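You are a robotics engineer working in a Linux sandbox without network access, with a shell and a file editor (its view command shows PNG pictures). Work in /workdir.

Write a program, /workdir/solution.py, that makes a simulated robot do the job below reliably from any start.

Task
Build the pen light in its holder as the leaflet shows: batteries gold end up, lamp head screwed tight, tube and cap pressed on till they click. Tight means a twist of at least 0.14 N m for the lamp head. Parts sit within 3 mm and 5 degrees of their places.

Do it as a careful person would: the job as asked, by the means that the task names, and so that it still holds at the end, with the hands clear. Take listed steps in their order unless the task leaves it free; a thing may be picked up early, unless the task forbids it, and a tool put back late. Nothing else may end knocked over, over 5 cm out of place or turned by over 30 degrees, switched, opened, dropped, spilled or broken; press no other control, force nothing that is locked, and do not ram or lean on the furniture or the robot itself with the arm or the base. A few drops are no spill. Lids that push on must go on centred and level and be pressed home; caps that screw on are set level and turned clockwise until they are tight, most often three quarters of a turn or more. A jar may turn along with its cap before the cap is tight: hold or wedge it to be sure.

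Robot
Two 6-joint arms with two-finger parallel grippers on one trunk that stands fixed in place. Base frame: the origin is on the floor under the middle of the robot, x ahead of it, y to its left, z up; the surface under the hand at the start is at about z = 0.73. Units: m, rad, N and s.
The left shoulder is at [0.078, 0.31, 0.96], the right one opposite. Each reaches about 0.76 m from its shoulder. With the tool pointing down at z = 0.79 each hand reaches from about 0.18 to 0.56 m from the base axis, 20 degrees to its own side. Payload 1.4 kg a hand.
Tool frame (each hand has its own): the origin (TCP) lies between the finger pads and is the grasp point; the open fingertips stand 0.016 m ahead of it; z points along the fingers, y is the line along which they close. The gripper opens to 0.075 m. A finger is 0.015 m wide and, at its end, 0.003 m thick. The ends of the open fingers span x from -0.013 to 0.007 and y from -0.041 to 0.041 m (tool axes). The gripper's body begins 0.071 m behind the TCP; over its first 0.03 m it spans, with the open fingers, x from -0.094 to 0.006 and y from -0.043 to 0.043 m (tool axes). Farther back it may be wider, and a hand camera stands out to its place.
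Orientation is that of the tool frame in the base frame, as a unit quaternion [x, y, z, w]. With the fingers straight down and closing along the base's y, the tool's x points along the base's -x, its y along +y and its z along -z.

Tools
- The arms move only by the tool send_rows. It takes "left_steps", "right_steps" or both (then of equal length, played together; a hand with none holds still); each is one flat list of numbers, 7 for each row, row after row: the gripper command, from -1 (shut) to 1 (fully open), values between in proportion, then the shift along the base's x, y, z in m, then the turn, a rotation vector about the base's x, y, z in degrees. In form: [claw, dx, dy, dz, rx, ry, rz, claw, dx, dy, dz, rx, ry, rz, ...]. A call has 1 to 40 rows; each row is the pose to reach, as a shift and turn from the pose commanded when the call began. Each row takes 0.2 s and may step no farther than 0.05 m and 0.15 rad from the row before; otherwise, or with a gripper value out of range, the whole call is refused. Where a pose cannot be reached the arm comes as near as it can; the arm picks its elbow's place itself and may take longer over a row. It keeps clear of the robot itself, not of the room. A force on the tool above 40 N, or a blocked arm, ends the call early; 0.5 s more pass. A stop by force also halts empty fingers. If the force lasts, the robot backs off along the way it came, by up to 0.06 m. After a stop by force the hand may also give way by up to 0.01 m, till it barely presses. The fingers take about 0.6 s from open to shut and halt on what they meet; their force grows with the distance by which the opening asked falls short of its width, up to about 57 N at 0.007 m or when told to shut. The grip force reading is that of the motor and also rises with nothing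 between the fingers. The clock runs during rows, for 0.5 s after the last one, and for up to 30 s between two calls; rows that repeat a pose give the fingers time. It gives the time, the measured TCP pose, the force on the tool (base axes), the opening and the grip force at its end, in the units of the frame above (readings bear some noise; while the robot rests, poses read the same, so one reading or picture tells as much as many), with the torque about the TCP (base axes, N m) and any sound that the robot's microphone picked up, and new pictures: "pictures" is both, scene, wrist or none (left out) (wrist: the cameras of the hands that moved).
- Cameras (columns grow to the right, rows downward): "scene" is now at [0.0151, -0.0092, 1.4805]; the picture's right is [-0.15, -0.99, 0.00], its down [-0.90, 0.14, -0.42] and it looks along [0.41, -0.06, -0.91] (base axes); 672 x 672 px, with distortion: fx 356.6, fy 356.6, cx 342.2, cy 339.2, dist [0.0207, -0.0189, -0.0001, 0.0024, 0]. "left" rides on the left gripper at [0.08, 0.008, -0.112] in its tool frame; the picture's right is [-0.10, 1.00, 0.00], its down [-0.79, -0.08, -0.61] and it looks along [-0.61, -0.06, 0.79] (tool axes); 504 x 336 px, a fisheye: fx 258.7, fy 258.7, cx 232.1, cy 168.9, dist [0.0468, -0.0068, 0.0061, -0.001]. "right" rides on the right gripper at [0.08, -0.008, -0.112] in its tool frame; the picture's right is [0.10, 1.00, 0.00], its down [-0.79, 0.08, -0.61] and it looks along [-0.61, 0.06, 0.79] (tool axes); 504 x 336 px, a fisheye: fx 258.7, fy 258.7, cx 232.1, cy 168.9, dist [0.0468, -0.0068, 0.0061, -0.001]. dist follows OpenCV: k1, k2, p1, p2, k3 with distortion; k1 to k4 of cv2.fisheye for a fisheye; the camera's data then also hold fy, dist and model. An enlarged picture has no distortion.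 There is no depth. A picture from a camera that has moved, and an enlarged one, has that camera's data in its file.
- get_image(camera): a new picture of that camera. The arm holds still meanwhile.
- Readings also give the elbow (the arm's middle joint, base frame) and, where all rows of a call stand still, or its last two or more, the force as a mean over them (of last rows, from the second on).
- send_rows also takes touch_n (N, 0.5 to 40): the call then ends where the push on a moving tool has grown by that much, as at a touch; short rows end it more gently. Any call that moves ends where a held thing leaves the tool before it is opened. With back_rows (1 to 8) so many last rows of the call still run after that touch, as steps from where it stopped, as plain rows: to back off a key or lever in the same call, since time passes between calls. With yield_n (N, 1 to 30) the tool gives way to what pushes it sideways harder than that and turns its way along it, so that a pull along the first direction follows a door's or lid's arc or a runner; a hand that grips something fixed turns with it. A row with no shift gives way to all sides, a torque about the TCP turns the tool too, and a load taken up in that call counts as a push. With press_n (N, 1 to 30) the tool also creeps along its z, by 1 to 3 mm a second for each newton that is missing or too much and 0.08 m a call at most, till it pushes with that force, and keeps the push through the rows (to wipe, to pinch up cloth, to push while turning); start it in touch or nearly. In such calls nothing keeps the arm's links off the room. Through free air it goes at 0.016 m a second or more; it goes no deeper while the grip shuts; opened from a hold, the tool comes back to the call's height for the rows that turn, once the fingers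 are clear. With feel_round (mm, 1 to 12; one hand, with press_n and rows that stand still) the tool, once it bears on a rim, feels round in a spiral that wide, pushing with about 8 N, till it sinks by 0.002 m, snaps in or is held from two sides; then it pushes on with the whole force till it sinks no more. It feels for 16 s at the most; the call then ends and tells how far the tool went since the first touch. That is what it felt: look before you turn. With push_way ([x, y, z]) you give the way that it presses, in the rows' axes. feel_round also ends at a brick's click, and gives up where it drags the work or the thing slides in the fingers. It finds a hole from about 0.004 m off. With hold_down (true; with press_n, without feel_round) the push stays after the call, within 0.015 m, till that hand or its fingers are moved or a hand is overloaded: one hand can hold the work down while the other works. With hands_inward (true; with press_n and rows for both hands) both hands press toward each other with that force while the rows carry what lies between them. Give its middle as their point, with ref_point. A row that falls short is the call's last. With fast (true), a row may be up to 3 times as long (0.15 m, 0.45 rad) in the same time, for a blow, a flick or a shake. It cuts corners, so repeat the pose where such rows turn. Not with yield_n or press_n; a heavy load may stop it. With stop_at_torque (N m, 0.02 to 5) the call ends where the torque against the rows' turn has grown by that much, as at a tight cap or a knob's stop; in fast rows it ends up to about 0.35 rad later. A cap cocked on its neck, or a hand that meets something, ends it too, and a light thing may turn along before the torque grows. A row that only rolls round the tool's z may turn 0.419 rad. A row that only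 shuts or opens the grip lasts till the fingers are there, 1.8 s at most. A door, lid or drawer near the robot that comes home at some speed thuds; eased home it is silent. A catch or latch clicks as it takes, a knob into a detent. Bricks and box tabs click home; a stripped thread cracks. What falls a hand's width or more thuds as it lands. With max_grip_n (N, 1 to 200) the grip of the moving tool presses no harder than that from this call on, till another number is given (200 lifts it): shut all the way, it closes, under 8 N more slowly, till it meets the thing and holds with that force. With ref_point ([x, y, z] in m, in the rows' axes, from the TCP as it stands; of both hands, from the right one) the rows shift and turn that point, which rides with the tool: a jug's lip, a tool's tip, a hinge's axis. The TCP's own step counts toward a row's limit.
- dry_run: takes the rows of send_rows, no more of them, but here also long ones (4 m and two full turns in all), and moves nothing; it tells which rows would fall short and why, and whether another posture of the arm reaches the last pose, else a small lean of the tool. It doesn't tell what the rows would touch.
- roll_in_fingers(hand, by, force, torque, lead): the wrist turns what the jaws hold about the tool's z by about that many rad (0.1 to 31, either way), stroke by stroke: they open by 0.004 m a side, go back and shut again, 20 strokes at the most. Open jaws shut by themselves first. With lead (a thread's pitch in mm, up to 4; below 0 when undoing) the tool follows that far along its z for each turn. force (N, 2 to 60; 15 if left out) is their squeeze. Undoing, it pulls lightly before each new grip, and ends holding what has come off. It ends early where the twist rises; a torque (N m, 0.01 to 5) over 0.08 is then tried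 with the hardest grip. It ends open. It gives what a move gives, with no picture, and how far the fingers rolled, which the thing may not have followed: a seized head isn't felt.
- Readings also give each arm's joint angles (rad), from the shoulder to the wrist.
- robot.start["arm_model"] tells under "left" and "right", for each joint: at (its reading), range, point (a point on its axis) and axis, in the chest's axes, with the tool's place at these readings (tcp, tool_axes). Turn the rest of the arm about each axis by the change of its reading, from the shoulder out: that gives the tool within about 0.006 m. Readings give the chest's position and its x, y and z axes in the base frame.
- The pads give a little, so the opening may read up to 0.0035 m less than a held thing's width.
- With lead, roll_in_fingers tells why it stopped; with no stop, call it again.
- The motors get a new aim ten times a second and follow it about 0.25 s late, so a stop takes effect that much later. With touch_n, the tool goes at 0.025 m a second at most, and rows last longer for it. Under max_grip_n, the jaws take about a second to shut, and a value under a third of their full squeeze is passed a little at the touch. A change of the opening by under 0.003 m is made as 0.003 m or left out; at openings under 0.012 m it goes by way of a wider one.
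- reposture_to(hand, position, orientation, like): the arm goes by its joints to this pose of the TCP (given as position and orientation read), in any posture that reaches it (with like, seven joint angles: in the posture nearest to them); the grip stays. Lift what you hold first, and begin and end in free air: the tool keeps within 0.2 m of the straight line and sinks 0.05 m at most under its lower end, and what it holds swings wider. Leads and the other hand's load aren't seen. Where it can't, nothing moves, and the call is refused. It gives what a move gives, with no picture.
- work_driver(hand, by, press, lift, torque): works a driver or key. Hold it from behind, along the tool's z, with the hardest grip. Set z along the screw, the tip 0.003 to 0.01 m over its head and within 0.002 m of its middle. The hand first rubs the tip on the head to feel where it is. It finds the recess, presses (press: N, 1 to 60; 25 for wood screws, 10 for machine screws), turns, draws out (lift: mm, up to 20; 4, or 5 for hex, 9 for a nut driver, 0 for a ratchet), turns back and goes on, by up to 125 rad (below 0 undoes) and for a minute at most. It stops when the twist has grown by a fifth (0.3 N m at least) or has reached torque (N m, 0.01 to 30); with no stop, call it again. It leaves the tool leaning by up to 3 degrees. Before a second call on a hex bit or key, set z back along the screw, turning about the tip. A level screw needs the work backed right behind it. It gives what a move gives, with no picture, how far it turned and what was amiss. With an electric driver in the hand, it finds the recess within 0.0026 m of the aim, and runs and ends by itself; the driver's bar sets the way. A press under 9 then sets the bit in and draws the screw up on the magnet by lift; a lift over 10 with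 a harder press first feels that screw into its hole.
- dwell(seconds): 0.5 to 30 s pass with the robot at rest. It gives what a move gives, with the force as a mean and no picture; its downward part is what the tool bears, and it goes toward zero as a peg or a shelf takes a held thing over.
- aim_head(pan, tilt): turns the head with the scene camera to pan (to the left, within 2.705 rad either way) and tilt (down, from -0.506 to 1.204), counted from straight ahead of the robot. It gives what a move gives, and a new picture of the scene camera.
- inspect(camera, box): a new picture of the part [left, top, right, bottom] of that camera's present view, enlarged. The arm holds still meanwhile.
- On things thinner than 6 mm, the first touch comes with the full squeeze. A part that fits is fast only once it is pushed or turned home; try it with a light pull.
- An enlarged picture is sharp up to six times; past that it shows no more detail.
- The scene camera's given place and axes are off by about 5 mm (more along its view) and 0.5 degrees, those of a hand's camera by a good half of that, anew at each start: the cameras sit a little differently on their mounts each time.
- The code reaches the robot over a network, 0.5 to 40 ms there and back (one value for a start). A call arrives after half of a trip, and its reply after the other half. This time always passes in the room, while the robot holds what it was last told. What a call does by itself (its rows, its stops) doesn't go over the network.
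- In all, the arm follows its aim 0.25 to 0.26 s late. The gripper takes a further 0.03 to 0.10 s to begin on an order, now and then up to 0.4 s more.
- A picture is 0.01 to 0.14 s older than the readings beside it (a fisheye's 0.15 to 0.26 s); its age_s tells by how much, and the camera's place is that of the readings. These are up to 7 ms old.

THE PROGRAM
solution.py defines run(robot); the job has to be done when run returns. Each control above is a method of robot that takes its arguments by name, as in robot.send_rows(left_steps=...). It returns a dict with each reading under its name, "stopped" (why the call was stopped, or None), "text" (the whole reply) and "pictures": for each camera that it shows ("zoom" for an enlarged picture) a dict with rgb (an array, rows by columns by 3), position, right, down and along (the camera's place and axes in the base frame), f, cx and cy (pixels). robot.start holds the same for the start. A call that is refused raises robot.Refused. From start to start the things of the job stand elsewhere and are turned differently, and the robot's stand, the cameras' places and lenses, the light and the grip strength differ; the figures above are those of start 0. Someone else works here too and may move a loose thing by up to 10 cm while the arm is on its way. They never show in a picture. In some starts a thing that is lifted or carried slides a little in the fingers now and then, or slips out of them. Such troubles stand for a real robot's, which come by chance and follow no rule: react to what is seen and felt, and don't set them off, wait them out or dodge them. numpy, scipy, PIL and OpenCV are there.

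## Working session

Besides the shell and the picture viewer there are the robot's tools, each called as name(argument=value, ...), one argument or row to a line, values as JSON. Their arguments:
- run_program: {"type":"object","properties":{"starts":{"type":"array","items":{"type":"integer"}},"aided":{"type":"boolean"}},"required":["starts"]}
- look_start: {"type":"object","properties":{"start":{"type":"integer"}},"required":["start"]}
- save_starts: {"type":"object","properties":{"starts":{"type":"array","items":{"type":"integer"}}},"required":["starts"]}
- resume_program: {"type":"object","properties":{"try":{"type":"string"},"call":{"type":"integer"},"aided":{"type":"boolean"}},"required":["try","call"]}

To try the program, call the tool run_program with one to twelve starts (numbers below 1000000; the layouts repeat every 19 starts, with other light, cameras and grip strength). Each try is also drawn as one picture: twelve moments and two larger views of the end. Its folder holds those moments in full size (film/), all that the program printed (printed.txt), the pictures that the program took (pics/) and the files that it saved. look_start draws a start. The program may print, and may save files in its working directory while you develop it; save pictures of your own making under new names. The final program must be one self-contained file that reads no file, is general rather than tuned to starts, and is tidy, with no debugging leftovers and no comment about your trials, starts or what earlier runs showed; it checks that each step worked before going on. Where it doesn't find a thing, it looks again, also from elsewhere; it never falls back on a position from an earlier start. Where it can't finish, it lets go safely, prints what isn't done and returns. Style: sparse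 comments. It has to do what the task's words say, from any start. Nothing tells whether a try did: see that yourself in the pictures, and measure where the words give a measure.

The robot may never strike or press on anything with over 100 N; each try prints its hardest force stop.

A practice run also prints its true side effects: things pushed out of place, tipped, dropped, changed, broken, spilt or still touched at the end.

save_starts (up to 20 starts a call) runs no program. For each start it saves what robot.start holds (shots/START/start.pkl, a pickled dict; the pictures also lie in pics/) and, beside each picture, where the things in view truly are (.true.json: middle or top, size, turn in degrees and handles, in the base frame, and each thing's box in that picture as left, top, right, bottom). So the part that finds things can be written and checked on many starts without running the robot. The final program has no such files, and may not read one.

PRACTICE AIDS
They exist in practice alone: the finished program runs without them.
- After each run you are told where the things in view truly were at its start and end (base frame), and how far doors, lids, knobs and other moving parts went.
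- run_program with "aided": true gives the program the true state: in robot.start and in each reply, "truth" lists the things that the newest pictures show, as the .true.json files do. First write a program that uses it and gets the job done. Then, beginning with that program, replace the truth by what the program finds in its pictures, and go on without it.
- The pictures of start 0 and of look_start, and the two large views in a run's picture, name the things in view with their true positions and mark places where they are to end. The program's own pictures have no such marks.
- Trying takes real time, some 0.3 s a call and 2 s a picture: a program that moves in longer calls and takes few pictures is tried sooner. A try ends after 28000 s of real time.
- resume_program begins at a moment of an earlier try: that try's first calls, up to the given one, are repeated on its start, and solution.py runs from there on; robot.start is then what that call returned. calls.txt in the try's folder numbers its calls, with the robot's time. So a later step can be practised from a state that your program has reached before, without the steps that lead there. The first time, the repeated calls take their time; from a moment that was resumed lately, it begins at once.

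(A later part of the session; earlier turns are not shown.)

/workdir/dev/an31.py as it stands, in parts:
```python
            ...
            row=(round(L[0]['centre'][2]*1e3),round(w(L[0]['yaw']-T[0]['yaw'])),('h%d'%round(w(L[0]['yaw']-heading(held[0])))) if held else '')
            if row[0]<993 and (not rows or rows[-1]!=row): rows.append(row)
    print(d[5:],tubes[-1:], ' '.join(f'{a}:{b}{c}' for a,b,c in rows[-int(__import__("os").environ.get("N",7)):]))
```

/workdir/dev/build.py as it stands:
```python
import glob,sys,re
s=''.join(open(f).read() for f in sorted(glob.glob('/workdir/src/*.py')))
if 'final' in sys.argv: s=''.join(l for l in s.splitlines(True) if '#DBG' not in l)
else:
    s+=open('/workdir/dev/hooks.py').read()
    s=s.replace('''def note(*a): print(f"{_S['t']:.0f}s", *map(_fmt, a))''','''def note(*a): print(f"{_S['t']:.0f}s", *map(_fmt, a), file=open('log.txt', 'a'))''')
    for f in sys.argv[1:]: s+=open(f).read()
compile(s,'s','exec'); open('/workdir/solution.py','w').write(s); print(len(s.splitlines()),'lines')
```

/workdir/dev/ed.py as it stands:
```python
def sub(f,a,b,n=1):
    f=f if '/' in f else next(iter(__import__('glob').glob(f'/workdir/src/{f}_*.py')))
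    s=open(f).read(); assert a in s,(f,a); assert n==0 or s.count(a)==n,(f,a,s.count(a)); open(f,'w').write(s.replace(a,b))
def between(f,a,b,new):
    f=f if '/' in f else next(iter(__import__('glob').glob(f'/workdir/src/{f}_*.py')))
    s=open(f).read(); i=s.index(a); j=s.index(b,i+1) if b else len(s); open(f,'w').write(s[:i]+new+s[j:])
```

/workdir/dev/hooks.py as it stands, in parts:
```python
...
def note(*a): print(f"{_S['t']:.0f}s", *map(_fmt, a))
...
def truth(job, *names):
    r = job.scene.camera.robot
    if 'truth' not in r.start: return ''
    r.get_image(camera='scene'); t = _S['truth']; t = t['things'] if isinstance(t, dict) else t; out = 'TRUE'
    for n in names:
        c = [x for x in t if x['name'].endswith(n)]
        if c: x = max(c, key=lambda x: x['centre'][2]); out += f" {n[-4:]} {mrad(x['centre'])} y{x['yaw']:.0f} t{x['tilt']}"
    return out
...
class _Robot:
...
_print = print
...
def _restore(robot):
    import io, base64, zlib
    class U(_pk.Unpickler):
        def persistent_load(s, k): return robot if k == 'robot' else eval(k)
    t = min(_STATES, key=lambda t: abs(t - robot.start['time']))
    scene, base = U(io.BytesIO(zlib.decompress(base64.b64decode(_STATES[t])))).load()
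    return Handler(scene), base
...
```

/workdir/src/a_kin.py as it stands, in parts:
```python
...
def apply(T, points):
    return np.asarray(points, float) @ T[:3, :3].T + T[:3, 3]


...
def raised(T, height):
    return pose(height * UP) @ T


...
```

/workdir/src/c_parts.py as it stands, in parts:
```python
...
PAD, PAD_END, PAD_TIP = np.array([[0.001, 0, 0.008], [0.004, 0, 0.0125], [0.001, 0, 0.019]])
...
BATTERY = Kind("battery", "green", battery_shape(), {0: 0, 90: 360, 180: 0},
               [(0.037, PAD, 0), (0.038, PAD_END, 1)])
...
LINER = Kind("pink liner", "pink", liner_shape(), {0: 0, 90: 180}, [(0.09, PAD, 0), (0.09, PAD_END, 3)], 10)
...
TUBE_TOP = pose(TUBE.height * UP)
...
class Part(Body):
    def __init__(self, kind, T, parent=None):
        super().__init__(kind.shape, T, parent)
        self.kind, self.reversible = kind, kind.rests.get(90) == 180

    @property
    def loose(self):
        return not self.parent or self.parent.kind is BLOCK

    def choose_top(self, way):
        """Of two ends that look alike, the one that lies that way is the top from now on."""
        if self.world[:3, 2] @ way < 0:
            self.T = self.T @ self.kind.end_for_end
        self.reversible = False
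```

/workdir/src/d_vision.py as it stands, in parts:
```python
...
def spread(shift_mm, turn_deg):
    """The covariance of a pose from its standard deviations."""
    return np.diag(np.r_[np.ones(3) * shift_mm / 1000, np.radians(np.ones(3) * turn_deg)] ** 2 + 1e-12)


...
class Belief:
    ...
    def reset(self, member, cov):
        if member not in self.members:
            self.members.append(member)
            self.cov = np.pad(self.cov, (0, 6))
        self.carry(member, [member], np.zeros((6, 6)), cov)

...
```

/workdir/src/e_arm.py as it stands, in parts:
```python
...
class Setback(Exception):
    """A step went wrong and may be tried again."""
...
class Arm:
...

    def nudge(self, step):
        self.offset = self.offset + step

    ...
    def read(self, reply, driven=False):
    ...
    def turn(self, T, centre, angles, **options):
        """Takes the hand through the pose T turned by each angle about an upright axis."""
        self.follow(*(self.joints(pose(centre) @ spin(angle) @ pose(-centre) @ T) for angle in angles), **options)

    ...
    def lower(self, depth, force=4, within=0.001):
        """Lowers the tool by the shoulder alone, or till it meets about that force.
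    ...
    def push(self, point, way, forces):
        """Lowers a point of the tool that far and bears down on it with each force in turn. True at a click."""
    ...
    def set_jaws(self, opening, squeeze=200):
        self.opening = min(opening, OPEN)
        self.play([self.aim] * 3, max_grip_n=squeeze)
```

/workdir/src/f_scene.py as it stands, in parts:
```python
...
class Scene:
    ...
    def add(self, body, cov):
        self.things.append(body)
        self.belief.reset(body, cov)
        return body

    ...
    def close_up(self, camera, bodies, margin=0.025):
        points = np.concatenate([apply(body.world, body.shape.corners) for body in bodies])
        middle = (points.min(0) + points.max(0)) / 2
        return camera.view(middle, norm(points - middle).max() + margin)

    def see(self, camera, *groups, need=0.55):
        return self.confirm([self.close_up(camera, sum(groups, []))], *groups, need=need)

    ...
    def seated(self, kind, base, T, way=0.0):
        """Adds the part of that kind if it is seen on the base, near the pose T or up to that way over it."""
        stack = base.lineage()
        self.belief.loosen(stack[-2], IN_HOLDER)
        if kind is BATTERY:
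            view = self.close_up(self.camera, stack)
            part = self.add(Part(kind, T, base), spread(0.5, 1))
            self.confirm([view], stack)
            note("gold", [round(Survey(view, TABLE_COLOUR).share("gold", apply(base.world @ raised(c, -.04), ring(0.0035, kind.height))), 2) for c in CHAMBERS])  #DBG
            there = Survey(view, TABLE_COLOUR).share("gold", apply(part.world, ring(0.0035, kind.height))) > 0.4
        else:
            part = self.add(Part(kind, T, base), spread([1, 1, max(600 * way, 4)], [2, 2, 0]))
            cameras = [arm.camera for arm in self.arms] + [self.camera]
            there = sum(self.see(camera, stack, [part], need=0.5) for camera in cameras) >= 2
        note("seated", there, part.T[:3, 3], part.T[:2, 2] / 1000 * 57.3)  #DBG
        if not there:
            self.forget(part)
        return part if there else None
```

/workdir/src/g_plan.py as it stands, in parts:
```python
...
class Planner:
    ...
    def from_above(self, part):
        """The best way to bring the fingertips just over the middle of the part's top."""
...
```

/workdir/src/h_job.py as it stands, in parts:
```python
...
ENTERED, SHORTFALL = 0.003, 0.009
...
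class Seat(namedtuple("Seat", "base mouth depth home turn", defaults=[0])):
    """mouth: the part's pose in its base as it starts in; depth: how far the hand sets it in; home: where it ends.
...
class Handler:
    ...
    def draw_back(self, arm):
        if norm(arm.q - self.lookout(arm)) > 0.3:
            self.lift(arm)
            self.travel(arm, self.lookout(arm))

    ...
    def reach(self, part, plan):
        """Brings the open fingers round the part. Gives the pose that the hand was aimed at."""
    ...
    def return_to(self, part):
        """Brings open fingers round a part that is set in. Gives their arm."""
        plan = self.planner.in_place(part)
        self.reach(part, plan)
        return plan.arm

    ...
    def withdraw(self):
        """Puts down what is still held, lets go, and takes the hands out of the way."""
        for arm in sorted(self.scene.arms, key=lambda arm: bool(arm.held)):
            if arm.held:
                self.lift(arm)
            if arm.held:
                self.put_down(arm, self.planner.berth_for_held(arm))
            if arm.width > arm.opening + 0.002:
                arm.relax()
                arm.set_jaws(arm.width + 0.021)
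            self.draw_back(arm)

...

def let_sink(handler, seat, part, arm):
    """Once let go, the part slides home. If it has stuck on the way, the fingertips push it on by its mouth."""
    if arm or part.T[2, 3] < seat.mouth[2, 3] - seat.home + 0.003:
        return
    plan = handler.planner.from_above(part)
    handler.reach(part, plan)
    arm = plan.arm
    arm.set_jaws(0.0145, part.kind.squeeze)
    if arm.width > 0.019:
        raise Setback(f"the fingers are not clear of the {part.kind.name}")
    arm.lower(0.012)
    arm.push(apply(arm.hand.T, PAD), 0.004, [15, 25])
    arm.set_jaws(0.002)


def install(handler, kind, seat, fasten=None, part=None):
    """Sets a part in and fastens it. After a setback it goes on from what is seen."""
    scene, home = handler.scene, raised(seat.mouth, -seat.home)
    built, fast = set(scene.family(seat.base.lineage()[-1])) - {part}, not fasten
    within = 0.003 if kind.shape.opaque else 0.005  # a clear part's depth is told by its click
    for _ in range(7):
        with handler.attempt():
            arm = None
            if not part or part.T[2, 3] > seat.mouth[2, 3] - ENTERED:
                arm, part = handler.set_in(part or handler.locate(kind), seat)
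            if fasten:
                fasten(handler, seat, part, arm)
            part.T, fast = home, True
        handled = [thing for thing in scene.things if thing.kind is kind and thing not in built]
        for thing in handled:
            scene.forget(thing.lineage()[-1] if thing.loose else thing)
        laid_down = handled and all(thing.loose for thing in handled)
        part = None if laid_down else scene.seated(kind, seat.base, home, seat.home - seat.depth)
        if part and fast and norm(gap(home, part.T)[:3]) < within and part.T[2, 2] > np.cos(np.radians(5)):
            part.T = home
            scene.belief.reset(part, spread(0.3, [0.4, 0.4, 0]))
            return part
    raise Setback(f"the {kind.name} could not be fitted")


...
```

```bash
cd /workdir && N=9 python3 dev/an31.py 107; t=$(grep "PLAN pink liner" runs/107_start105/log.txt | head -1 | cut -d's' -f1); dev/t 105 $t $((t+150)) | cut -c1-250 | head -24
```

```text
107_start100 [12] 982:7h6 956:7h6 934:7h6 926:8h6 890:4
107_start101 [1] 986:6h-1 962:7h-1 938:7h-1 926:7h-1 890:7
107_start102 [-8] 984:1h0 964:1h0 946:1h0 928:1h0 890:0
107_start103 [-14] 982:8h11 961:9h12 942:9h12 926:8h11 890:7
107_start104 [3] 983:3h-8 965:3h-7 946:3h-7 927:3h-7 890:2
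107_start105 [-8] 991:11h3 984:-11h3 970:-11h4 970:-11h3 970:-11
107_start106 [10] 987:0h-5 965:0h-5 949:-1h-6 929:-1h-6 890:0 891:-1 891:0 890:-1
107_start95 [-14] 986:8h-5 960:9h-4 938:9h-4 923:9h-4 890:5
107_start96 [-9] 991:-13h-1 987:2h0 962:2h0 939:2h0 926:1h-1 890:0 890:-1
107_start97 [9] 989:8h-15 968:8h-15 944:9h-14 927:9h-14 890:3
107_start98 [1] 986:-5h13 960:-5h14 961:-5h14 938:-5h14 923:-6h13 890:-6 891:-6 890:-6
107_start99 [9] 984:3h-11 962:3h-11 940:3h-11 926:2h-11 890:0 891:1 890:-1
1114s v87 l head 0.89/233 0.77/306 [0.1 0.4 -0.6] * 
1114s v88 r head 0.85/255 0.71/304 [1.9 -2.0 -0.3] * 
1114s v89 s head 0.87/268 0.81/306 [-0.4 0.0 0.0] | seated True [-0.4 0.2 24.0] [0.0 -0.1] | TRUE tube [535, -150, 889] y-143 t0 iner [490, -380, 790] y-90 t0 cap [317, 81, 739] y-157 t0 | try end cap [324.7 79.8 739.5] -0:-0.26/0.46 1:0.97/0.95 -1:0
1114s v90 s cap 0.98/64 [-0.1 -0.9 -0.0] | found end cap [324.6 79.0 739.5] 0 1 | PLAN pink liner right 0.1 36 [543, -153, 875] -
1122s v91 r iner 0.96/196 [-1.2 1.9 -0.0] 
1126s v92 r iner 0.92/196 [-0.2 -0.2 -0.0] | [-0.3 -0.3] 5.9 0.20 | grasp error [0.1 -0.1 0.9 -0.0 -0.1 0.8] | width 27.7
1133s v93 r iner 0.90/167 [-1.4 -0.7 -0.3] | in hand [0.2 -0.8 -1.5 0.4 0.5 -0.3]
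1142s vantage left 3.00 68.1 282
1148s v94 rl iner 0.95/167 0.88/143 0.55/121 0.89/308 [0.8 -1.9 -0.7] * | [2.6 -1.4] 20.2 1.00 | [-2.2 -0.5] 6.1 0.40 | [-0.1 0.1] 5.3 0.20
1161s v95 rl iner 0.96/167 0.82/168 0.69/136 0.91/305 [-0.7 0.5 -1.2] * | [-0.3 0.6] 6.5 0.20 | [-0.3 0.6] 6.5 0.20 | [-0.2 0.2] 6.5 0.30
1170s v96 rl iner 0.96/167 0.84/166 0.69/136 0.90/308 [-0.1 -0.0 -0.1] * | [-0.1 0.2] 6.5 0.30
1176s v97 rl iner 0.95/167 0.86/186 0.70/142 0.89/307 [-0.4 -0.0 -0.3] * | depth -0.8 -0.5 [-1.5 0.3 0.0] [0.2 -0.0]
1182s v98 rl iner 0.97/167 0.72/150 0.67/139 0.88/309 [1.3 -1.2 0.7] * | depth -3.7 -4.5 [-3.3 1.5 0.0] [-9.0 2.4]
1189s v99 rl iner 0.93/167 0.95/124 0.56/117 0.90/308 [-1.4 0.5 -1.5] * | [-2.6 2.8] 25.9 0.60 | [1.0 1.3] 5.4 0.30 | [1.3 0.3] 5.4 0.40 | [0.2 -0.0] 5.9 0.40
1204s v100 rl iner 0.89/167 0.85/165 0.72/135 0.88/309 [0.8 -1.5 -0.6] * | [0.9 -1.4] 6.5 0.50 | [0.3 -0.5] 6.6 0.30 | [0.2 -0.0] 6.6 0.20
1214s v101 rl iner 0.90/167 0.93/166 0.76/135 0.90/308 [0.3 -0.2 -0.0] * | [0.4 -0.2] 6.6 0.30
1220s v102 rl iner 0.95/166 0.84/191 0.64/142 0.89/311 [1.9 0.4 -4.0] * | depth -0.2 3.5 [-0.4 0.5 0.0] [-0.2 -0.1]
1225s v103 rl iner 0.94/167 0.74/144 0.58/142 0.74/309 [-0.5 -0.3 0.1] * | depth -0.8 -1.9 [-2.1 1.0 0.0] [-4.9 0.1]
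1232s v104 rl iner 0.97/167 0.82/114 0.45/117 0.89/299 [4.3 1.6 -2.3] * | [5.4 1.5] 25.3 1.50 | [0.9 -0.7] 5.6 0.10 | [0.8 -0.5] 5.6 0.20 | [1.1 0.6] 5.3 0.30
1251s v105 rl iner 0.98/168 0.78/146 0.70/139 0.88/314 [-0.6 1.1 2.2] * | [0.8 2.4] 3.3 1.00 | [0.3 1.0] 3.8 1.10 | [0.5 0.1] 3.8 1.20
```

```bash
cd /workdir && dev/t 105 1251 1420 | sed -E 's/\| \[[-0-9. ]+\] [-0-9.]+ [0-9.]+ ?//g' | cut -c1-170 | head -26; sed -i 's/row\[0\]<993/row[0]<int(__import__("os").environ.get("Z",993))/' dev/an31.py; Z=1010 N=40 python3 dev/an31.py 107 | grep 105; awk '$2>1255 && $2<1400' runs/107_start105/calls.txt | head -3; head -3 runs/107_start105/calls.txt
```

```text
1251s v105 rl iner 0.98/168 0.78/146 0.70/139 0.88/314 [-0.6 1.1 2.2] * 
1269s v106 rl iner 0.98/168 0.81/138 0.76/138 0.87/313 [-1.1 -0.3 -0.2] 
1276s v107 rl iner 0.92/167 0.65/176 0.71/153 0.89/311 [-0.2 -0.2 0.8] * | depth 10.9 10.1 [-0.2 -0.2 0.0] [-0.8 -0.6]
1279s v108 rl iner 0.91/169 0.81/183 0.84/118 0.86/303 [-0.1 0.0 -1.0] * | depth 24.7 26.0 [0.9 -0.3 0.0] [-0.2 -0.4]
1282s v109 rl iner 0.82/171 0.81/162 0.85/118 0.85/309 [3.0 0.8 -0.1] * | depth 24.9 24.9 [1.1 -0.3 0.0] [0.2 -0.0]
1305s v110 l tube 0.87/501 0.43/196 [-0.0 0.5 26.7] * REJECTED
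1305s v111 r tube 0.78/504 0.44/196 [1.5 0.8 24.4] * REJECTED
1305s v112 s tube 0.79/560 0.92/173 [1.2 -0.7 77.3] | seated False [0.4 0.0 85.3] [-0.6 0.0] | try pink liner [759.2 -223.3 780.0] -0:-0.31/0.41 1:-0.15/0.40 | try pink l
1337s v113 l tube 0.88/500 0.42/196 [1.0 -0.3 25.1] * REJECTED
1337s v114 r tube 0.77/512 0.42/196 [2.0 -0.9 24.2] * REJECTED
1337s v115 s tube 0.81/555 0.47/196 [1.8 -0.3 67.0] REJECTED | seated False [0.0 0.0 8.0] [0.0 0.0] | try pink liner [759.2 -223.3 780.0] -0:-0.32/0.41 1:-0.12/0.40
1337s v116 s iner 0.44/196 [-6.5 1.1 -0.1] REJECTED | try pink liner [818.5 -346.6 744.0] -0:-0.69/0.33 1:-0.67/0.23 | try pink liner [798.9 -319.3 744.0] -0:-0.58/0.25 |
1367s v117 l tube 0.87/500 0.43/196 [0.6 -0.9 25.6] * REJECTED
1367s v118 r tube 0.77/505 0.42/196 [1.9 -0.7 24.5] * REJECTED
1367s v119 s tube 0.82/561 0.67/189 [2.7 -0.5 77.4] | seated False [0.9 0.1 85.4] [-2.5 0.8] | try pink liner [759.2 -223.3 780.0] -0:-0.33/0.41 1:-0.13/0.40
1367s v120 s iner 0.43/196 [-6.5 1.1 -0.1] REJECTED | try pink liner [818.5 -346.6 744.0] -0:-0.68/0.33 1:-0.70/0.23 | try pink liner [798.9 -319.3 744.0] -0:-0.56/0.25 |
1397s v121 l tube 0.86/500 0.42/196 [1.8 0.0 25.2] * REJECTED
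1397s v122 r tube 0.75/511 0.42/196 [1.2 -0.3 24.7] * REJECTED
1397s v123 s tube 0.83/555 0.46/196 [1.9 -0.2 66.9] REJECTED | seated False [0.0 0.0 8.0] [0.0 0.0] | try pink liner [759.2 -223.3 780.0] -0:-0.32/0.41 1:-0.15/0.40
1397s v124 s iner 0.42/196 [-6.5 1.1 -0.1] REJECTED | try pink liner [818.5 -346.6 744.0] -0:-0.66/0.33 1:-0.68/0.23 | try pink liner [798.9 -319.3 744.0] -0:-0.55/0.25
107_start105 [-8] 1000:-5h3 995:-5h3 1000:12h3 1000:11h3 991:11h3 993:11h4 997:-11h4 998:-11h3 984:-11h3 970:-11h4 970:-11h3 970:-11
601 1256.4 s send_rows
602 1260.5 s send_rows
603 1264.7 s send_rows
1 1.1 s aim_head
2 1.1 s inspect
3 5.4 s send_rows
```

```bash
cd /workdir && cat dev/state2.py | head -30; time python3 dev/state2.py 107_start105 let_sink 1 2>&1 | tail -3; awk '$2>1275 && $2<1295' runs/107_start105/calls.txt
```

```text
# state2.py RUN FUNC N : replays a run up to the Nth call of the fastening FUNC and writes tmp/state_RUN_FUNC.py
exec(open('/workdir/dev/replay.py').read())
import io,base64,zlib
G,R=load(sys.argv[1]); fn=sys.argv[2]; orig=G[fn]; cnt=[int(sys.argv[3])]
def hook(handler,seat,part,arm):
    cnt[0]-=1
    if cnt[0]==0:
        names={id(v):k for k,v in G.items() if isinstance(v,(type,G['Kind'])) and k[0].isupper() and k not in('Rotation','ConvexHull')}
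        class P(pickle.Pickler):
            def persistent_id(s,o):
                if isinstance(o,G['_Robot']): return 'robot'
                if isinstance(o,np.ndarray) and o.dtype==np.uint8: return 'None'
                return names.get(id(o))
        i=max(j for j in range(R.i) if R.L[j][0] not in ("inspect","get_image"))+1
        b=io.BytesIO(); handler.scene.distances=handler.scene.distances.astype(np.float16).round(3); P(b).dump((handler.scene,(seat.base,part,arm)))
        open(f'/workdir/tmp/state_{sys.argv[1]}_{fn}{sys.argv[3]}.py','w').write(f'\n_STATES[{R.L[i-1][2]["time"]:.0f}]={base64.b64encode(zlib.compress(b.getvalue()))!r}\n')
        print(sys.argv[1],'call',i,'time',R.L[i-1][2]['time'])
        raise Done()
    return orig(handler,seat,part,arm)
G[fn]=hook; G['Scene'].confirm=G['_confirm']; go(G,R)
107_start105 call 616 time 1282.0
610 1276.3 s send_rows
611 1276.3 s inspect
612 1276.3 s inspect
613 1278.8 s send_rows
614 1278.8 s inspect
615 1278.8 s inspect
616 1282.0 s send_rows
617 1282.0 s inspect
618 1282.0 s inspect
619 1285.4 s send_rows
620 1291.3 s send_rows
621 1292.4 s send_rows
622 1293.6 s send_rows
623 1294.9 s send_rows
real	1m18.677s
user	1m49.927s
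sys	0m0.539s
```

```bash
cd /workdir && cat > dev/exp28.py <<'E'

def run(robot):
    robot=_Robot(robot); H,(tube,part,arm)=_restore(robot); S=H.scene; S.distances=S.distances.astype(np.float32)
    T=lambda s: _print(s, truth(H,'pink liner','tube')[5:], arm.reply[arm.side+'_ft_torque'][2], arm.reply[arm.side+'_ft_force'])
    H.draw_back(arm.other); T('fed')
    c=part.middle
    for a,f in [(-8,0),(-8,0),(8,0),(8,0),(8,6),(-8,6),(-8,12),(8,12)]:
        arm.turn(arm.hand.T,c,np.linspace(0,a,6)[1:],force=f); T((a,f))
E
python3 dev/build.py tmp/state_107*_let_sink?.py dev/exp28.py
```

```text
1978 lines
```

resume_program(
  try="107_start105",
  call=616,
  aided=true,
)

```text
start 105: the program ran to its end; ended at 1311 s after 21 calls; force stops 0; side effects: pen tube is still touched; pen liner pink is still touched; picture: runs/108_start105/film.png
truly, at the start (base frame, m): slim battery middle [0.476, 0.083, 0.757], turned -124.0 degrees; slim battery middle [0.453, 0.05, 0.757], turned -124.0 degrees; slim battery middle [0.431, 0.017, 0.757], turned -124.0 degrees; pink liner middle [0.465, -0.112, 0.78], turned 31.0 degrees; lamp head middle [0.687, 0.029, 0.748], turned 9.0 degrees; clear tube middle [0.655, -0.085, 0.747], turned 23.0 degrees; end cap middle [0.463, -0.254, 0.739], turned 160.0 degrees; pen light grip middle [0.535, -0.15, 0.777], turned -90.0 degrees; blue liner middle [0.49, -0.38, 0.79], turned -90.0 degrees; battery block middle [0.453, 0.05, 0.739], turned -124.0 degrees; small parcel middle [0.555, 0.32, 0.76], turned -6.0 degrees; peg block middle [0.535, -0.38, 0.744], turned -90.0 degrees
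truly, at the end (base frame, m): slim battery middle [0.532, -0.158, 0.803], turned -156.0 degrees; slim battery middle [0.532, -0.143, 0.803], turned -108.0 degrees; slim battery middle [0.543, -0.149, 0.803], turned -152.0 degrees; pink liner middle [0.534, -0.151, 0.919], turned 70.0 degrees; lamp head middle [0.535, -0.15, 0.827], turned -7.0 degrees; clear tube middle [0.535, -0.151, 0.889], turned -130.0 degrees; end cap middle [0.317, 0.081, 0.739], turned -157.0 degrees; pen light grip middle [0.535, -0.15, 0.777], turned -88.0 degrees; blue liner middle [0.49, -0.38, 0.79], turned -90.0 degrees; battery block middle [0.453, 0.049, 0.739], turned -124.0 degrees; peg block middle [0.535, -0.38, 0.744], turned -90.0 degrees; leaflet middle [0.862, -0.158, 0.863], turned -97.0 degrees; small parcel middle [0.555, 0.32, 0.76], turned -6.0 degrees
fed iner [545, -145, 970] y57 t3 tube [541, -147, 889] y-142 t3 0.04 [-1.1, -0.1, 6.2]
(-8, 0) iner [544, -145, 970] y57 t3 tube [540, -147, 889] y-143 t2 0.04 [-0.3, -0.1, -0.5]
(-8, 0) iner [543, -145, 970] y54 t2 tube [539, -147, 889] y-146 t2 0.08 [-4.2, -2.3, -2.2]
(8, 0) iner [542, -145, 970] y61 t2 tube [538, -147, 889] y-139 t2 -0.08 [2.8, 1.5, 1.8]
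(8, 0) iner [541, -146, 970] y68 t2 tube [538, -148, 889] y-132 t2 -0.11 [-2.7, 0.0, -1.5]
(8, 6) iner [531, -151, 936] y77 t1 tube [531, -151, 889] y-131 t2 -0.06 [-1.5, 0.2, -0.3]
(-8, 6) iner [528, -155, 919] y69 t3 tube [530, -154, 889] y-131 t3 0.07 [4.6, 2.0, 0.7]
(-8, 12) iner [529, -153, 919] y63 t2 tube [531, -152, 889] y-136 t2 0.13 [2.7, 0.4, 11.1]
(8, 12) iner [534, -151, 919] y70 t1 tube [535, -151, 889] y-130 t0 -0.12 [-2.1, 0.7, 11.2]
```

```bash
cd /workdir && sed -i 's/for a,f in .*:$/for a,f in [(-8,6),(-8,6),(-8,6),(8,6),(8,6)]:/' dev/exp28.py && python3 dev/build.py tmp/state_107*_let_sink?.py dev/exp28.py
```

```text
1978 lines
```

resume_program(
  try="107_start105",
  call=616,
  aided=true,
)

```text
start 105: the program ran to its end; ended at 1304 s after 15 calls; force stops 0; side effects: pen liner pink is still touched; picture: runs/109_start105/film.png
truly, at the start (base frame, m): slim battery middle [0.476, 0.083, 0.757], turned -124.0 degrees; slim battery middle [0.453, 0.05, 0.757], turned -124.0 degrees; slim battery middle [0.431, 0.017, 0.757], turned -124.0 degrees; pink liner middle [0.465, -0.112, 0.78], turned 31.0 degrees; lamp head middle [0.687, 0.029, 0.748], turned 9.0 degrees; clear tube middle [0.655, -0.085, 0.747], turned 23.0 degrees; end cap middle [0.463, -0.254, 0.739], turned 160.0 degrees; pen light grip middle [0.535, -0.15, 0.777], turned -90.0 degrees; blue liner middle [0.49, -0.38, 0.79], turned -90.0 degrees; battery block middle [0.453, 0.05, 0.739], turned -124.0 degrees; small parcel middle [0.555, 0.32, 0.76], turned -6.0 degrees; peg block middle [0.535, -0.38, 0.744], turned -90.0 degrees
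truly, at the end (base frame, m): pink liner middle [0.537, -0.149, 0.969], turned 61.0 degrees; lamp head middle [0.535, -0.15, 0.827], turned -7.0 degrees; clear tube middle [0.535, -0.15, 0.889], turned -138.0 degrees; end cap middle [0.317, 0.081, 0.739], turned -157.0 degrees; pen light grip middle [0.535, -0.15, 0.777], turned -88.0 degrees; blue liner middle [0.49, -0.38, 0.79], turned -90.0 degrees; battery block middle [0.453, 0.049, 0.739], turned -124.0 degrees; peg block middle [0.535, -0.38, 0.744], turned -90.0 degrees; small parcel middle [0.555, 0.32, 0.76], turned -6.0 degrees; leaflet middle [0.862, -0.158, 0.863], turned -97.0 degrees
fed iner [545, -145, 970] y57 t3 tube [541, -147, 889] y-142 t3 0.04 [-1.1, -0.1, 6.2]
(-8, 6) iner [543, -147, 970] y56 t2 tube [539, -148, 889] y-143 t2 0.06 [-0.2, -0.4, 4.6]
(-8, 6) iner [542, -147, 970] y54 t2 tube [538, -148, 889] y-145 t2 0.09 [-3.5, -2.1, 4.0]
(-8, 6) iner [541, -147, 970] y49 t2 tube [538, -148, 889] y-150 t2 0.11 [-2.5, -1.6, 3.8]
(8, 6) iner [539, -148, 970] y54 t2 tube [537, -149, 889] y-145 t1 -0.07 [1.1, 1.3, 5.8]
(8, 6) iner [537, -149, 969] y61 t1 tube [535, -150, 889] y-138 t0 -0.13 [0.1, 0.1, 4.0]
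```

```bash
cd /workdir && sed -i 's/for a,f in .*:$/for a,f in [(-15,8),(15,12),(-15,16),(15,20)]:/' dev/exp28.py && python3 dev/build.py tmp/state_107*_let_sink?.py dev/exp28.py
```

```text
1978 lines
```

resume_program(
  try="107_start105",
  call=616,
  aided=true,
)

```text
start 105: the program ran to its end; ended at 1303 s after 13 calls; force stops 0; side effects: pen tube is still touched; pen liner pink is still touched; picture: runs/110_start105/film.png
truly, at the start (base frame, m): slim battery middle [0.476, 0.083, 0.757], turned -124.0 degrees; slim battery middle [0.453, 0.05, 0.757], turned -124.0 degrees; slim battery middle [0.431, 0.017, 0.757], turned -124.0 degrees; pink liner middle [0.465, -0.112, 0.78], turned 31.0 degrees; lamp head middle [0.687, 0.029, 0.748], turned 9.0 degrees; clear tube middle [0.655, -0.085, 0.747], turned 23.0 degrees; end cap middle [0.463, -0.254, 0.739], turned 160.0 degrees; pen light grip middle [0.535, -0.15, 0.777], turned -90.0 degrees; blue liner middle [0.49, -0.38, 0.79], turned -90.0 degrees; battery block middle [0.453, 0.05, 0.739], turned -124.0 degrees; small parcel middle [0.555, 0.32, 0.76], turned -6.0 degrees; peg block middle [0.535, -0.38, 0.744], turned -90.0 degrees
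truly, at the end (base frame, m): pink liner middle [0.535, -0.15, 0.935], turned 70.0 degrees; lamp head middle [0.535, -0.15, 0.827], turned -7.0 degrees; clear tube middle [0.535, -0.15, 0.888], turned -138.0 degrees; end cap middle [0.317, 0.081, 0.739], turned -157.0 degrees; pen light grip middle [0.535, -0.15, 0.777], turned -88.0 degrees; blue liner middle [0.49, -0.38, 0.79], turned -90.0 degrees; battery block middle [0.453, 0.049, 0.739], turned -124.0 degrees; peg block middle [0.535, -0.38, 0.744], turned -90.0 degrees; leaflet middle [0.862, -0.158, 0.863], turned -97.0 degrees; small parcel middle [0.555, 0.32, 0.76], turned -6.0 degrees
fed iner [545, -145, 970] y57 t3 tube [541, -147, 889] y-142 t3 0.04 [-1.1, -0.1, 6.2]
(-15, 8) iner [536, -149, 969] y55 t1 tube [535, -150, 889] y-144 t0 0.07 [-2.9, -1.0, 4.2]
(15, 12) iner [527, -154, 936] y69 t4 tube [530, -152, 889] y-141 t2 -0.12 [-1.5, -0.6, 3.7]
(-15, 16) iner [532, -150, 936] y55 t3 tube [534, -150, 889] y-148 t1 0.15 [-0.5, -0.2, 15.3]
(15, 20) iner [535, -150, 935] y70 t2 tube [535, -150, 888] y-138 t0 -0.09 [-1.0, -0.5, 19.4]
```

```bash
cd /workdir && sed -i 's/for a,f in .*:$/arm.set_jaws(0,25)\n    for a,f in [(-15,10),(15,13)]:/' dev/exp28.py && echo "    arm.held=None; part.attach(tube); H.withdraw(); T('end')" >> dev/exp28.py && python3 dev/build.py tmp/state_107*_let_sink?.py dev/exp28.py
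```

```text
1980 lines
```

resume_program(
  try="107_start105",
  call=616,
  aided=true,
)

```text
start 105: the program ran to its end; ended at 1310 s after 15 calls; force stops 0; side effects: none; picture: runs/111_start105/film.png
truly, at the start (base frame, m): slim battery middle [0.476, 0.083, 0.757], turned -124.0 degrees; slim battery middle [0.453, 0.05, 0.757], turned -124.0 degrees; slim battery middle [0.431, 0.017, 0.757], turned -124.0 degrees; pink liner middle [0.465, -0.112, 0.78], turned 31.0 degrees; lamp head middle [0.687, 0.029, 0.748], turned 9.0 degrees; clear tube middle [0.655, -0.085, 0.747], turned 23.0 degrees; end cap middle [0.463, -0.254, 0.739], turned 160.0 degrees; pen light grip middle [0.535, -0.15, 0.777], turned -90.0 degrees; blue liner middle [0.49, -0.38, 0.79], turned -90.0 degrees; battery block middle [0.453, 0.05, 0.739], turned -124.0 degrees; small parcel middle [0.555, 0.32, 0.76], turned -6.0 degrees; peg block middle [0.535, -0.38, 0.744], turned -90.0 degrees
truly, at the end (base frame, m): pink liner middle [0.535, -0.149, 0.949], turned 59.0 degrees; lamp head middle [0.535, -0.15, 0.827], turned -7.0 degrees; clear tube middle [0.535, -0.15, 0.889], turned -139.0 degrees; end cap middle [0.317, 0.081, 0.739], turned -157.0 degrees; blue liner middle [0.49, -0.38, 0.79], turned -90.0 degrees; peg block middle [0.535, -0.38, 0.744], turned -90.0 degrees; small parcel middle [0.555, 0.32, 0.76], turned -6.0 degrees; pen light grip middle [0.535, -0.15, 0.777], turned -88.0 degrees; small parcel middle [0.575, -0.63, 0.76], turned 7.0 degrees
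fed iner [545, -145, 970] y57 t3 tube [541, -147, 889] y-142 t3 0.04 [-1.1, -0.1, 6.2]
(-15, 10) iner [542, -146, 968] y43 t4 tube [538, -148, 889] y-148 t2 0.11 [-3.1, -1.7, 9.2]
(15, 13) iner [535, -149, 949] y59 t1 tube [535, -150, 888] y-139 t0 -0.12 [-1.8, -0.2, 8.5]
end iner [535, -149, 949] y59 t1 tube [535, -150, 889] y-139 t0 0.01 [1.9, -1.5, 0.9]
```

```bash
cd /workdir && cat > tmp/e.py <<'E'
exec(open('dev/ed.py').read())
between('h','def let_sink','def install','''def work_in(handler, part, arm):
    """Turns the part and bears down on it, stroke by stroke, till it gives."""
    handler.draw_back(arm.other)
    arm.set_jaws(0, 25)
    start = arm.hand.T[2, 3]
    for _ in range(5):
        arm.turn(arm.hand.T, part.middle, np.linspace(0, -8, 6)[1:], force=10)
        note("work", arm.hand.T[2, 3] - start, truth(handler, "pink liner", "tube"))  #DBG
        if arm.hand.T[2, 3] < start - 0.018:
            break


def push_in(handler, part):
    """Pushes a hollow part down with the fingertips in its mouth."""
    plan = handler.planner.from_above(part)
    handler.reach(part, plan)
    arm = plan.arm
    arm.set_jaws(part.kind.radius, part.kind.squeeze)
    if arm.width > part.kind.radius + 0.005:
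        raise Setback(f"the fingers are not clear of the {part.kind.name}")
    arm.lower(0.012)
    arm.push(apply(arm.hand.T, PAD), 0.004, [15, 25])
    note("push", truth(handler, "pink liner", "tube"))  #DBG


def let_sink(handler, seat, part, arm):
    """Once let go, the part slides home by itself, unless it binds."""
    depth = seat.mouth[2, 3] - part.T[2, 3]
    if depth < seat.depth - 1.5 * SHORTFALL:
        work_in(handler, part, arm or handler.return_to(part))
    elif not arm and depth < seat.home - 0.002:
        push_in(handler, part)


''')
sub('h','''            part.T, fast = home, True
''','''            fast = True
''')
sub('h','''        part = None if laid_down else scene.seated(kind, seat.base, home, seat.home - seat.depth)
''','''        ways = [thing.T[2, 3] - home[2, 3] for thing in handled if thing.parent is seat.base]
        part = None if laid_down else scene.seated(kind, seat.base, home, max([seat.home - seat.depth, *ways]))
''')
sub('f','''            part = self.add(Part(kind, T, base), spread([1, 1, max(600 * way, 4)], [2, 2, 0]))
            cameras = [arm.camera for arm in self.arms] + [self.camera]
            there = sum(self.see(camera, stack, [part], need=0.5) for camera in cameras) >= 2
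''','''            cameras = [arm.camera for arm in self.arms] + [self.camera]
            for rise in np.linspace(0, way, int(way / 0.036) + 1, endpoint=False):
                part.T = raised(T, rise)
                self.belief.reset(part, spread([1, 1, np.clip(600 * way, 4, 20)], [2, 2, 0]))
                there = sum(self.see(camera, stack, [part], need=0.5) for camera in cameras) >= 2
                if there:
                    break
''')
sub('f','''        if kind is BATTERY:
            view = self.close_up(self.camera, stack)
            part = self.add(Part(kind, T, base), spread(0.5, 1))
''','''        part = self.add(Part(kind, T, base), spread(0.5, 1))
        if kind is BATTERY:
            view = self.close_up(self.camera, stack)
''')
E
python3 tmp/e.py && cat > dev/exp29.py <<'E'

def run(robot):
    robot=_Robot(robot); H,(tube,part,arm)=_restore(robot); S=H.scene; S.distances=S.distances.astype(np.float32)
    seat=Seat(tube, TUBE_TOP, 0.07, 0.104, turn=22); first=[arm]
    def fasten(h,s,p,a):
        a=first.pop() if first else a
        if a and SKIP: return
        let_sink(h,s,p,a)
    try: install(H,LINER,seat,fasten,part)
    except Exception: _print(_tb.format_exc()[-300:])
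    _print(''.join(l[:110].rstrip()+'\n' for l in open('log.txt') if any(w in l for w in ('work','push ','seated'))))
SKIP=False
E
python3 dev/build.py tmp/state_*_let_sink?.py dev/exp29.py; sed -n '/^class Belief/,/^class Fit/p' src/d_vision.py | head -50
```

```text
2012 lines
class Belief:
    """The joint covariance of all that is estimated, six numbers for each member."""

    def __init__(self):
        self.members, self.cov = [], np.zeros((0, 0))

    def index(self, *members):
        return np.concatenate([6 * self.members.index(member) + np.arange(6) for member in members])

    def block(self, *members):
        at = self.index(*members)
        return self.cov[np.ix_(at, at)]

    def loosen(self, member, cov):
        at = self.index(member)
        self.cov[np.ix_(at, at)] += cov

    def reset(self, member, cov):
        if member not in self.members:
            self.members.append(member)
            self.cov = np.pad(self.cov, (0, 6))
        self.carry(member, [member], np.zeros((6, 6)), cov)

    def drop(self, member):
        others = [other for other in self.members if other is not member]
        self.cov, self.members = self.block(*others), others

    def carry(self, member, sources, weights, noise):
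        """The member's error becomes a weighted sum of the sources' errors, plus noise."""
        to, of = self.index(member), self.index(*sources)
        self.cov[to] = weights @ self.cov[of]
        self.cov[:, to] = self.cov[:, of] @ weights.T
        self.loosen(member, noise)

    def fit(self, bodies, occluders):
        involved = [link for body in bodies for link in body.lineage()]
        free = [member for member in self.members if member in involved]
        return Fit(free, self.block(*free), occluders)

    def absorb(self, fit):
        gain = self.cov[:, self.index(*fit.free)] @ fit.prior
        for member, step in zip(self.members, (gain @ fit.away()).reshape(-1, 6)):
            if member not in fit.free:
                member.nudge(step)
        self.cov = self.cov - gain @ (self.block(*fit.free) - np.linalg.inv(fit.information)) @ gain.T
        self.cov = (self.cov + self.cov.T) / 2
```

resume_program(
  try="107_start105",
  call=616,
  aided=true,
)

```text
start 105: the program ran to its end; ended at 1377 s after 50 calls; force stops 0; side effects: none; picture: runs/112_start105/film.png
truly, at the start (base frame, m): slim battery middle [0.476, 0.083, 0.757], turned -124.0 degrees; slim battery middle [0.453, 0.05, 0.757], turned -124.0 degrees; slim battery middle [0.431, 0.017, 0.757], turned -124.0 degrees; pink liner middle [0.465, -0.112, 0.78], turned 31.0 degrees; lamp head middle [0.687, 0.029, 0.748], turned 9.0 degrees; clear tube middle [0.655, -0.085, 0.747], turned 23.0 degrees; end cap middle [0.463, -0.254, 0.739], turned 160.0 degrees; pen light grip middle [0.535, -0.15, 0.777], turned -90.0 degrees; blue liner middle [0.49, -0.38, 0.79], turned -90.0 degrees; battery block middle [0.453, 0.05, 0.739], turned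 -124.0 degrees; small parcel middle [0.555, 0.32, 0.76], turned -6.0 degrees; peg block middle [0.535, -0.38, 0.744], turned -90.0 degrees
truly, at the end (base frame, m): pink liner middle [0.536, -0.15, 0.89], turned 21.0 degrees; lamp head middle [0.535, -0.15, 0.827], turned -8.0 degrees; clear tube middle [0.535, -0.15, 0.889], turned -162.0 degrees; end cap middle [0.317, 0.081, 0.739], turned -157.0 degrees; blue liner middle [0.49, -0.38, 0.79], turned -90.0 degrees; peg block middle [0.535, -0.38, 0.744], turned -90.0 degrees; small parcel middle [0.555, 0.32, 0.76], turned -6.0 degrees; pen light grip middle [0.535, -0.15, 0.777], turned -90.0 degrees; small parcel middle [0.575, -0.63, 0.76], turned 7.0 degrees
1296s work -2.8mm TRUE iner [543, -146, 969] y50 t3 tube [539, -147, 889] y-147 t2
1298s work -4.0mm TRUE iner [542, -146, 969] y42 t4 tube [538, -148, 889] y-152 t2
1300s work -29.5mm TRUE iner [536, -149, 941] y37 t2 tube [535, -150, 889] y-154 t0
1314s seated True [-0.4 -0.9 59.2] [0.7 1.9]
1363s work -2.1mm TRUE iner [535, -149, 941] y30 t2 tube [535, -150, 889] y-161 t0
1365s work -27.8mm TRUE iner [530, -149, 914] y26 t2 tube [532, -149, 889] y-163 t1
1376s seated True [1.0 -0.3 7.7] [0.2 -0.0]
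```

```bash
cd /workdir && cat > tmp/e.py <<'E'
exec(open('dev/ed.py').read())
sub('h','''    note("push", truth''','''    arm.set_jaws(0)
    note("push", truth''')
sub('h','''    if arm.width > part.kind.radius + 0.005:
''','''    if arm.gripping:
''')
sub('h','''            if arm.width > arm.opening + 0.002:
''','''            if arm.gripping:
''')
sub('e','''    def nudge(self, step):
        self.offset''','''    @property
    def gripping(self):
        return self.width > self.opening + 0.004

    def nudge(self, step):
        self.offset''')
E
python3 tmp/e.py && sed -i 's/SKIP=False/SKIP=True/' dev/exp29.py && python3 dev/build.py tmp/state_*_let_sink?.py dev/exp29.py
```

```text
2017 lines
```

resume_program(
  try="107_start105",
  call=616,
  aided=true,
)

```text
start 105: the program ran to its end; ended at 1400 s after 73 calls; force stops 0; side effects: none; picture: runs/113_start105/film.png
truly, at the start (base frame, m): slim battery middle [0.476, 0.083, 0.757], turned -124.0 degrees; slim battery middle [0.453, 0.05, 0.757], turned -124.0 degrees; slim battery middle [0.431, 0.017, 0.757], turned -124.0 degrees; pink liner middle [0.465, -0.112, 0.78], turned 31.0 degrees; lamp head middle [0.687, 0.029, 0.748], turned 9.0 degrees; clear tube middle [0.655, -0.085, 0.747], turned 23.0 degrees; end cap middle [0.463, -0.254, 0.739], turned 160.0 degrees; pen light grip middle [0.535, -0.15, 0.777], turned -90.0 degrees; blue liner middle [0.49, -0.38, 0.79], turned -90.0 degrees; battery block middle [0.453, 0.05, 0.739], turned -124.0 degrees; small parcel middle [0.555, 0.32, 0.76], turned -6.0 degrees; peg block middle [0.535, -0.38, 0.744], turned -90.0 degrees
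truly, at the end (base frame, m): pink liner middle [0.536, -0.15, 0.89], turned -4.0 degrees; lamp head middle [0.535, -0.15, 0.827], turned -8.0 degrees; clear tube middle [0.535, -0.15, 0.889], turned 175.0 degrees; end cap middle [0.317, 0.081, 0.739], turned -157.0 degrees; blue liner middle [0.49, -0.38, 0.79], turned -90.0 degrees; peg block middle [0.535, -0.38, 0.744], turned -90.0 degrees; small parcel middle [0.555, 0.32, 0.76], turned -6.0 degrees; pen light grip middle [0.535, -0.15, 0.777], turned -90.0 degrees; small parcel middle [0.575, -0.63, 0.76], turned 7.0 degrees
1304s seated True [0.0 0.4 87.0] [-0.4 0.1]
1329s work -3.4mm TRUE iner [537, -150, 969] y49 t1 tube [535, -150, 888] y-150 t0
1332s work -3.9mm TRUE iner [537, -150, 969] y42 t1 tube [535, -150, 888] y-156 t0
1334s work -4.4mm TRUE iner [537, -150, 968] y35 t1 tube [535, -150, 888] y-161 t0
1336s work -4.4mm TRUE iner [537, -150, 968] y27 t2 tube [535, -150, 888] y-167 t0
1338s work -5.2mm TRUE iner [537, -150, 968] y20 t2 tube [535, -150, 888] y-172 t0
1354s seated True [-0.4 -0.2 85.2] [0.6 1.3]
1383s work -2.2mm TRUE iner [536, -150, 967] y13 t2 tube [535, -150, 889] y-179 t0
1386s work -3.0mm TRUE iner [537, -149, 967] y5 t2 tube [535, -150, 888] y174 t0
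1388s work -37.9mm TRUE iner [529, -150, 929] y-2 t2 tube [531, -150, 889] y175 t2
1399s seated True [0.8 -0.1 7.6] [-0.1 -0.0]
```

resume_program(
  try="084_start77",
  call=1000,
  aided=true,
)

```text
start 77: the program ran to its end; ended at 2141 s after 29 calls; force stops 1, the hardest at 47 N; side effects: none; picture: runs/114_start77/film.png
truly, at the start (base frame, m): slim battery middle [0.383, 0.116, 0.757], turned -73.0 degrees; slim battery middle [0.394, 0.077, 0.757], turned -73.0 degrees; slim battery middle [0.406, 0.039, 0.757], turned -73.0 degrees; pink liner middle [0.563, -0.323, 0.78], turned 175.0 degrees; lamp head middle [0.523, 0.13, 0.748], turned -32.0 degrees; clear tube middle [0.548, -0.12, 0.747], turned -70.0 degrees; end cap middle [0.399, -0.115, 0.739], turned -66.0 degrees; battery block middle [0.394, 0.077, 0.739], turned -73.0 degrees; pen light grip middle [0.535, 0.0, 0.777], turned -90.0 degrees; blue liner middle [0.49, -0.23, 0.79], turned -90.0 degrees; small parcel middle [0.575, -0.48, 0.76], turned 7.0 degrees; small parcel middle [0.555, 0.47, 0.76], turned -6.0 degrees; peg block middle [0.535, -0.23, 0.744], turned -90.0 degrees
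truly, at the end (base frame, m): pink liner middle [0.535, -0.001, 0.89], turned -140.0 degrees; lamp head middle [0.535, 0.0, 0.827], turned -45.0 degrees; clear tube middle [0.535, 0.0, 0.889], turned 19.0 degrees; end cap middle [0.321, -0.083, 0.739], turned -39.0 degrees; blue liner middle [0.49, -0.23, 0.79], turned -90.0 degrees; small parcel middle [0.555, 0.47, 0.76], turned -6.0 degrees; small parcel middle [0.575, -0.48, 0.76], turned 7.0 degrees; peg block middle [0.535, -0.23, 0.744], turned -90.0 degrees; battery block middle [0.396, 0.077, 0.739], turned -73.0 degrees
Looking again: the right arm: stopped in row 12 (right hand): the force on the tool passed its limit at 47 N (the readings are from after the stop); the commanded pose is now the measured one.
2138s seated True [-0.1 -0.8 8.1] [-0.2 -0.1]
2138s seated True [-0.1 -0.8 8.2] [-0.2 -0.1]
```

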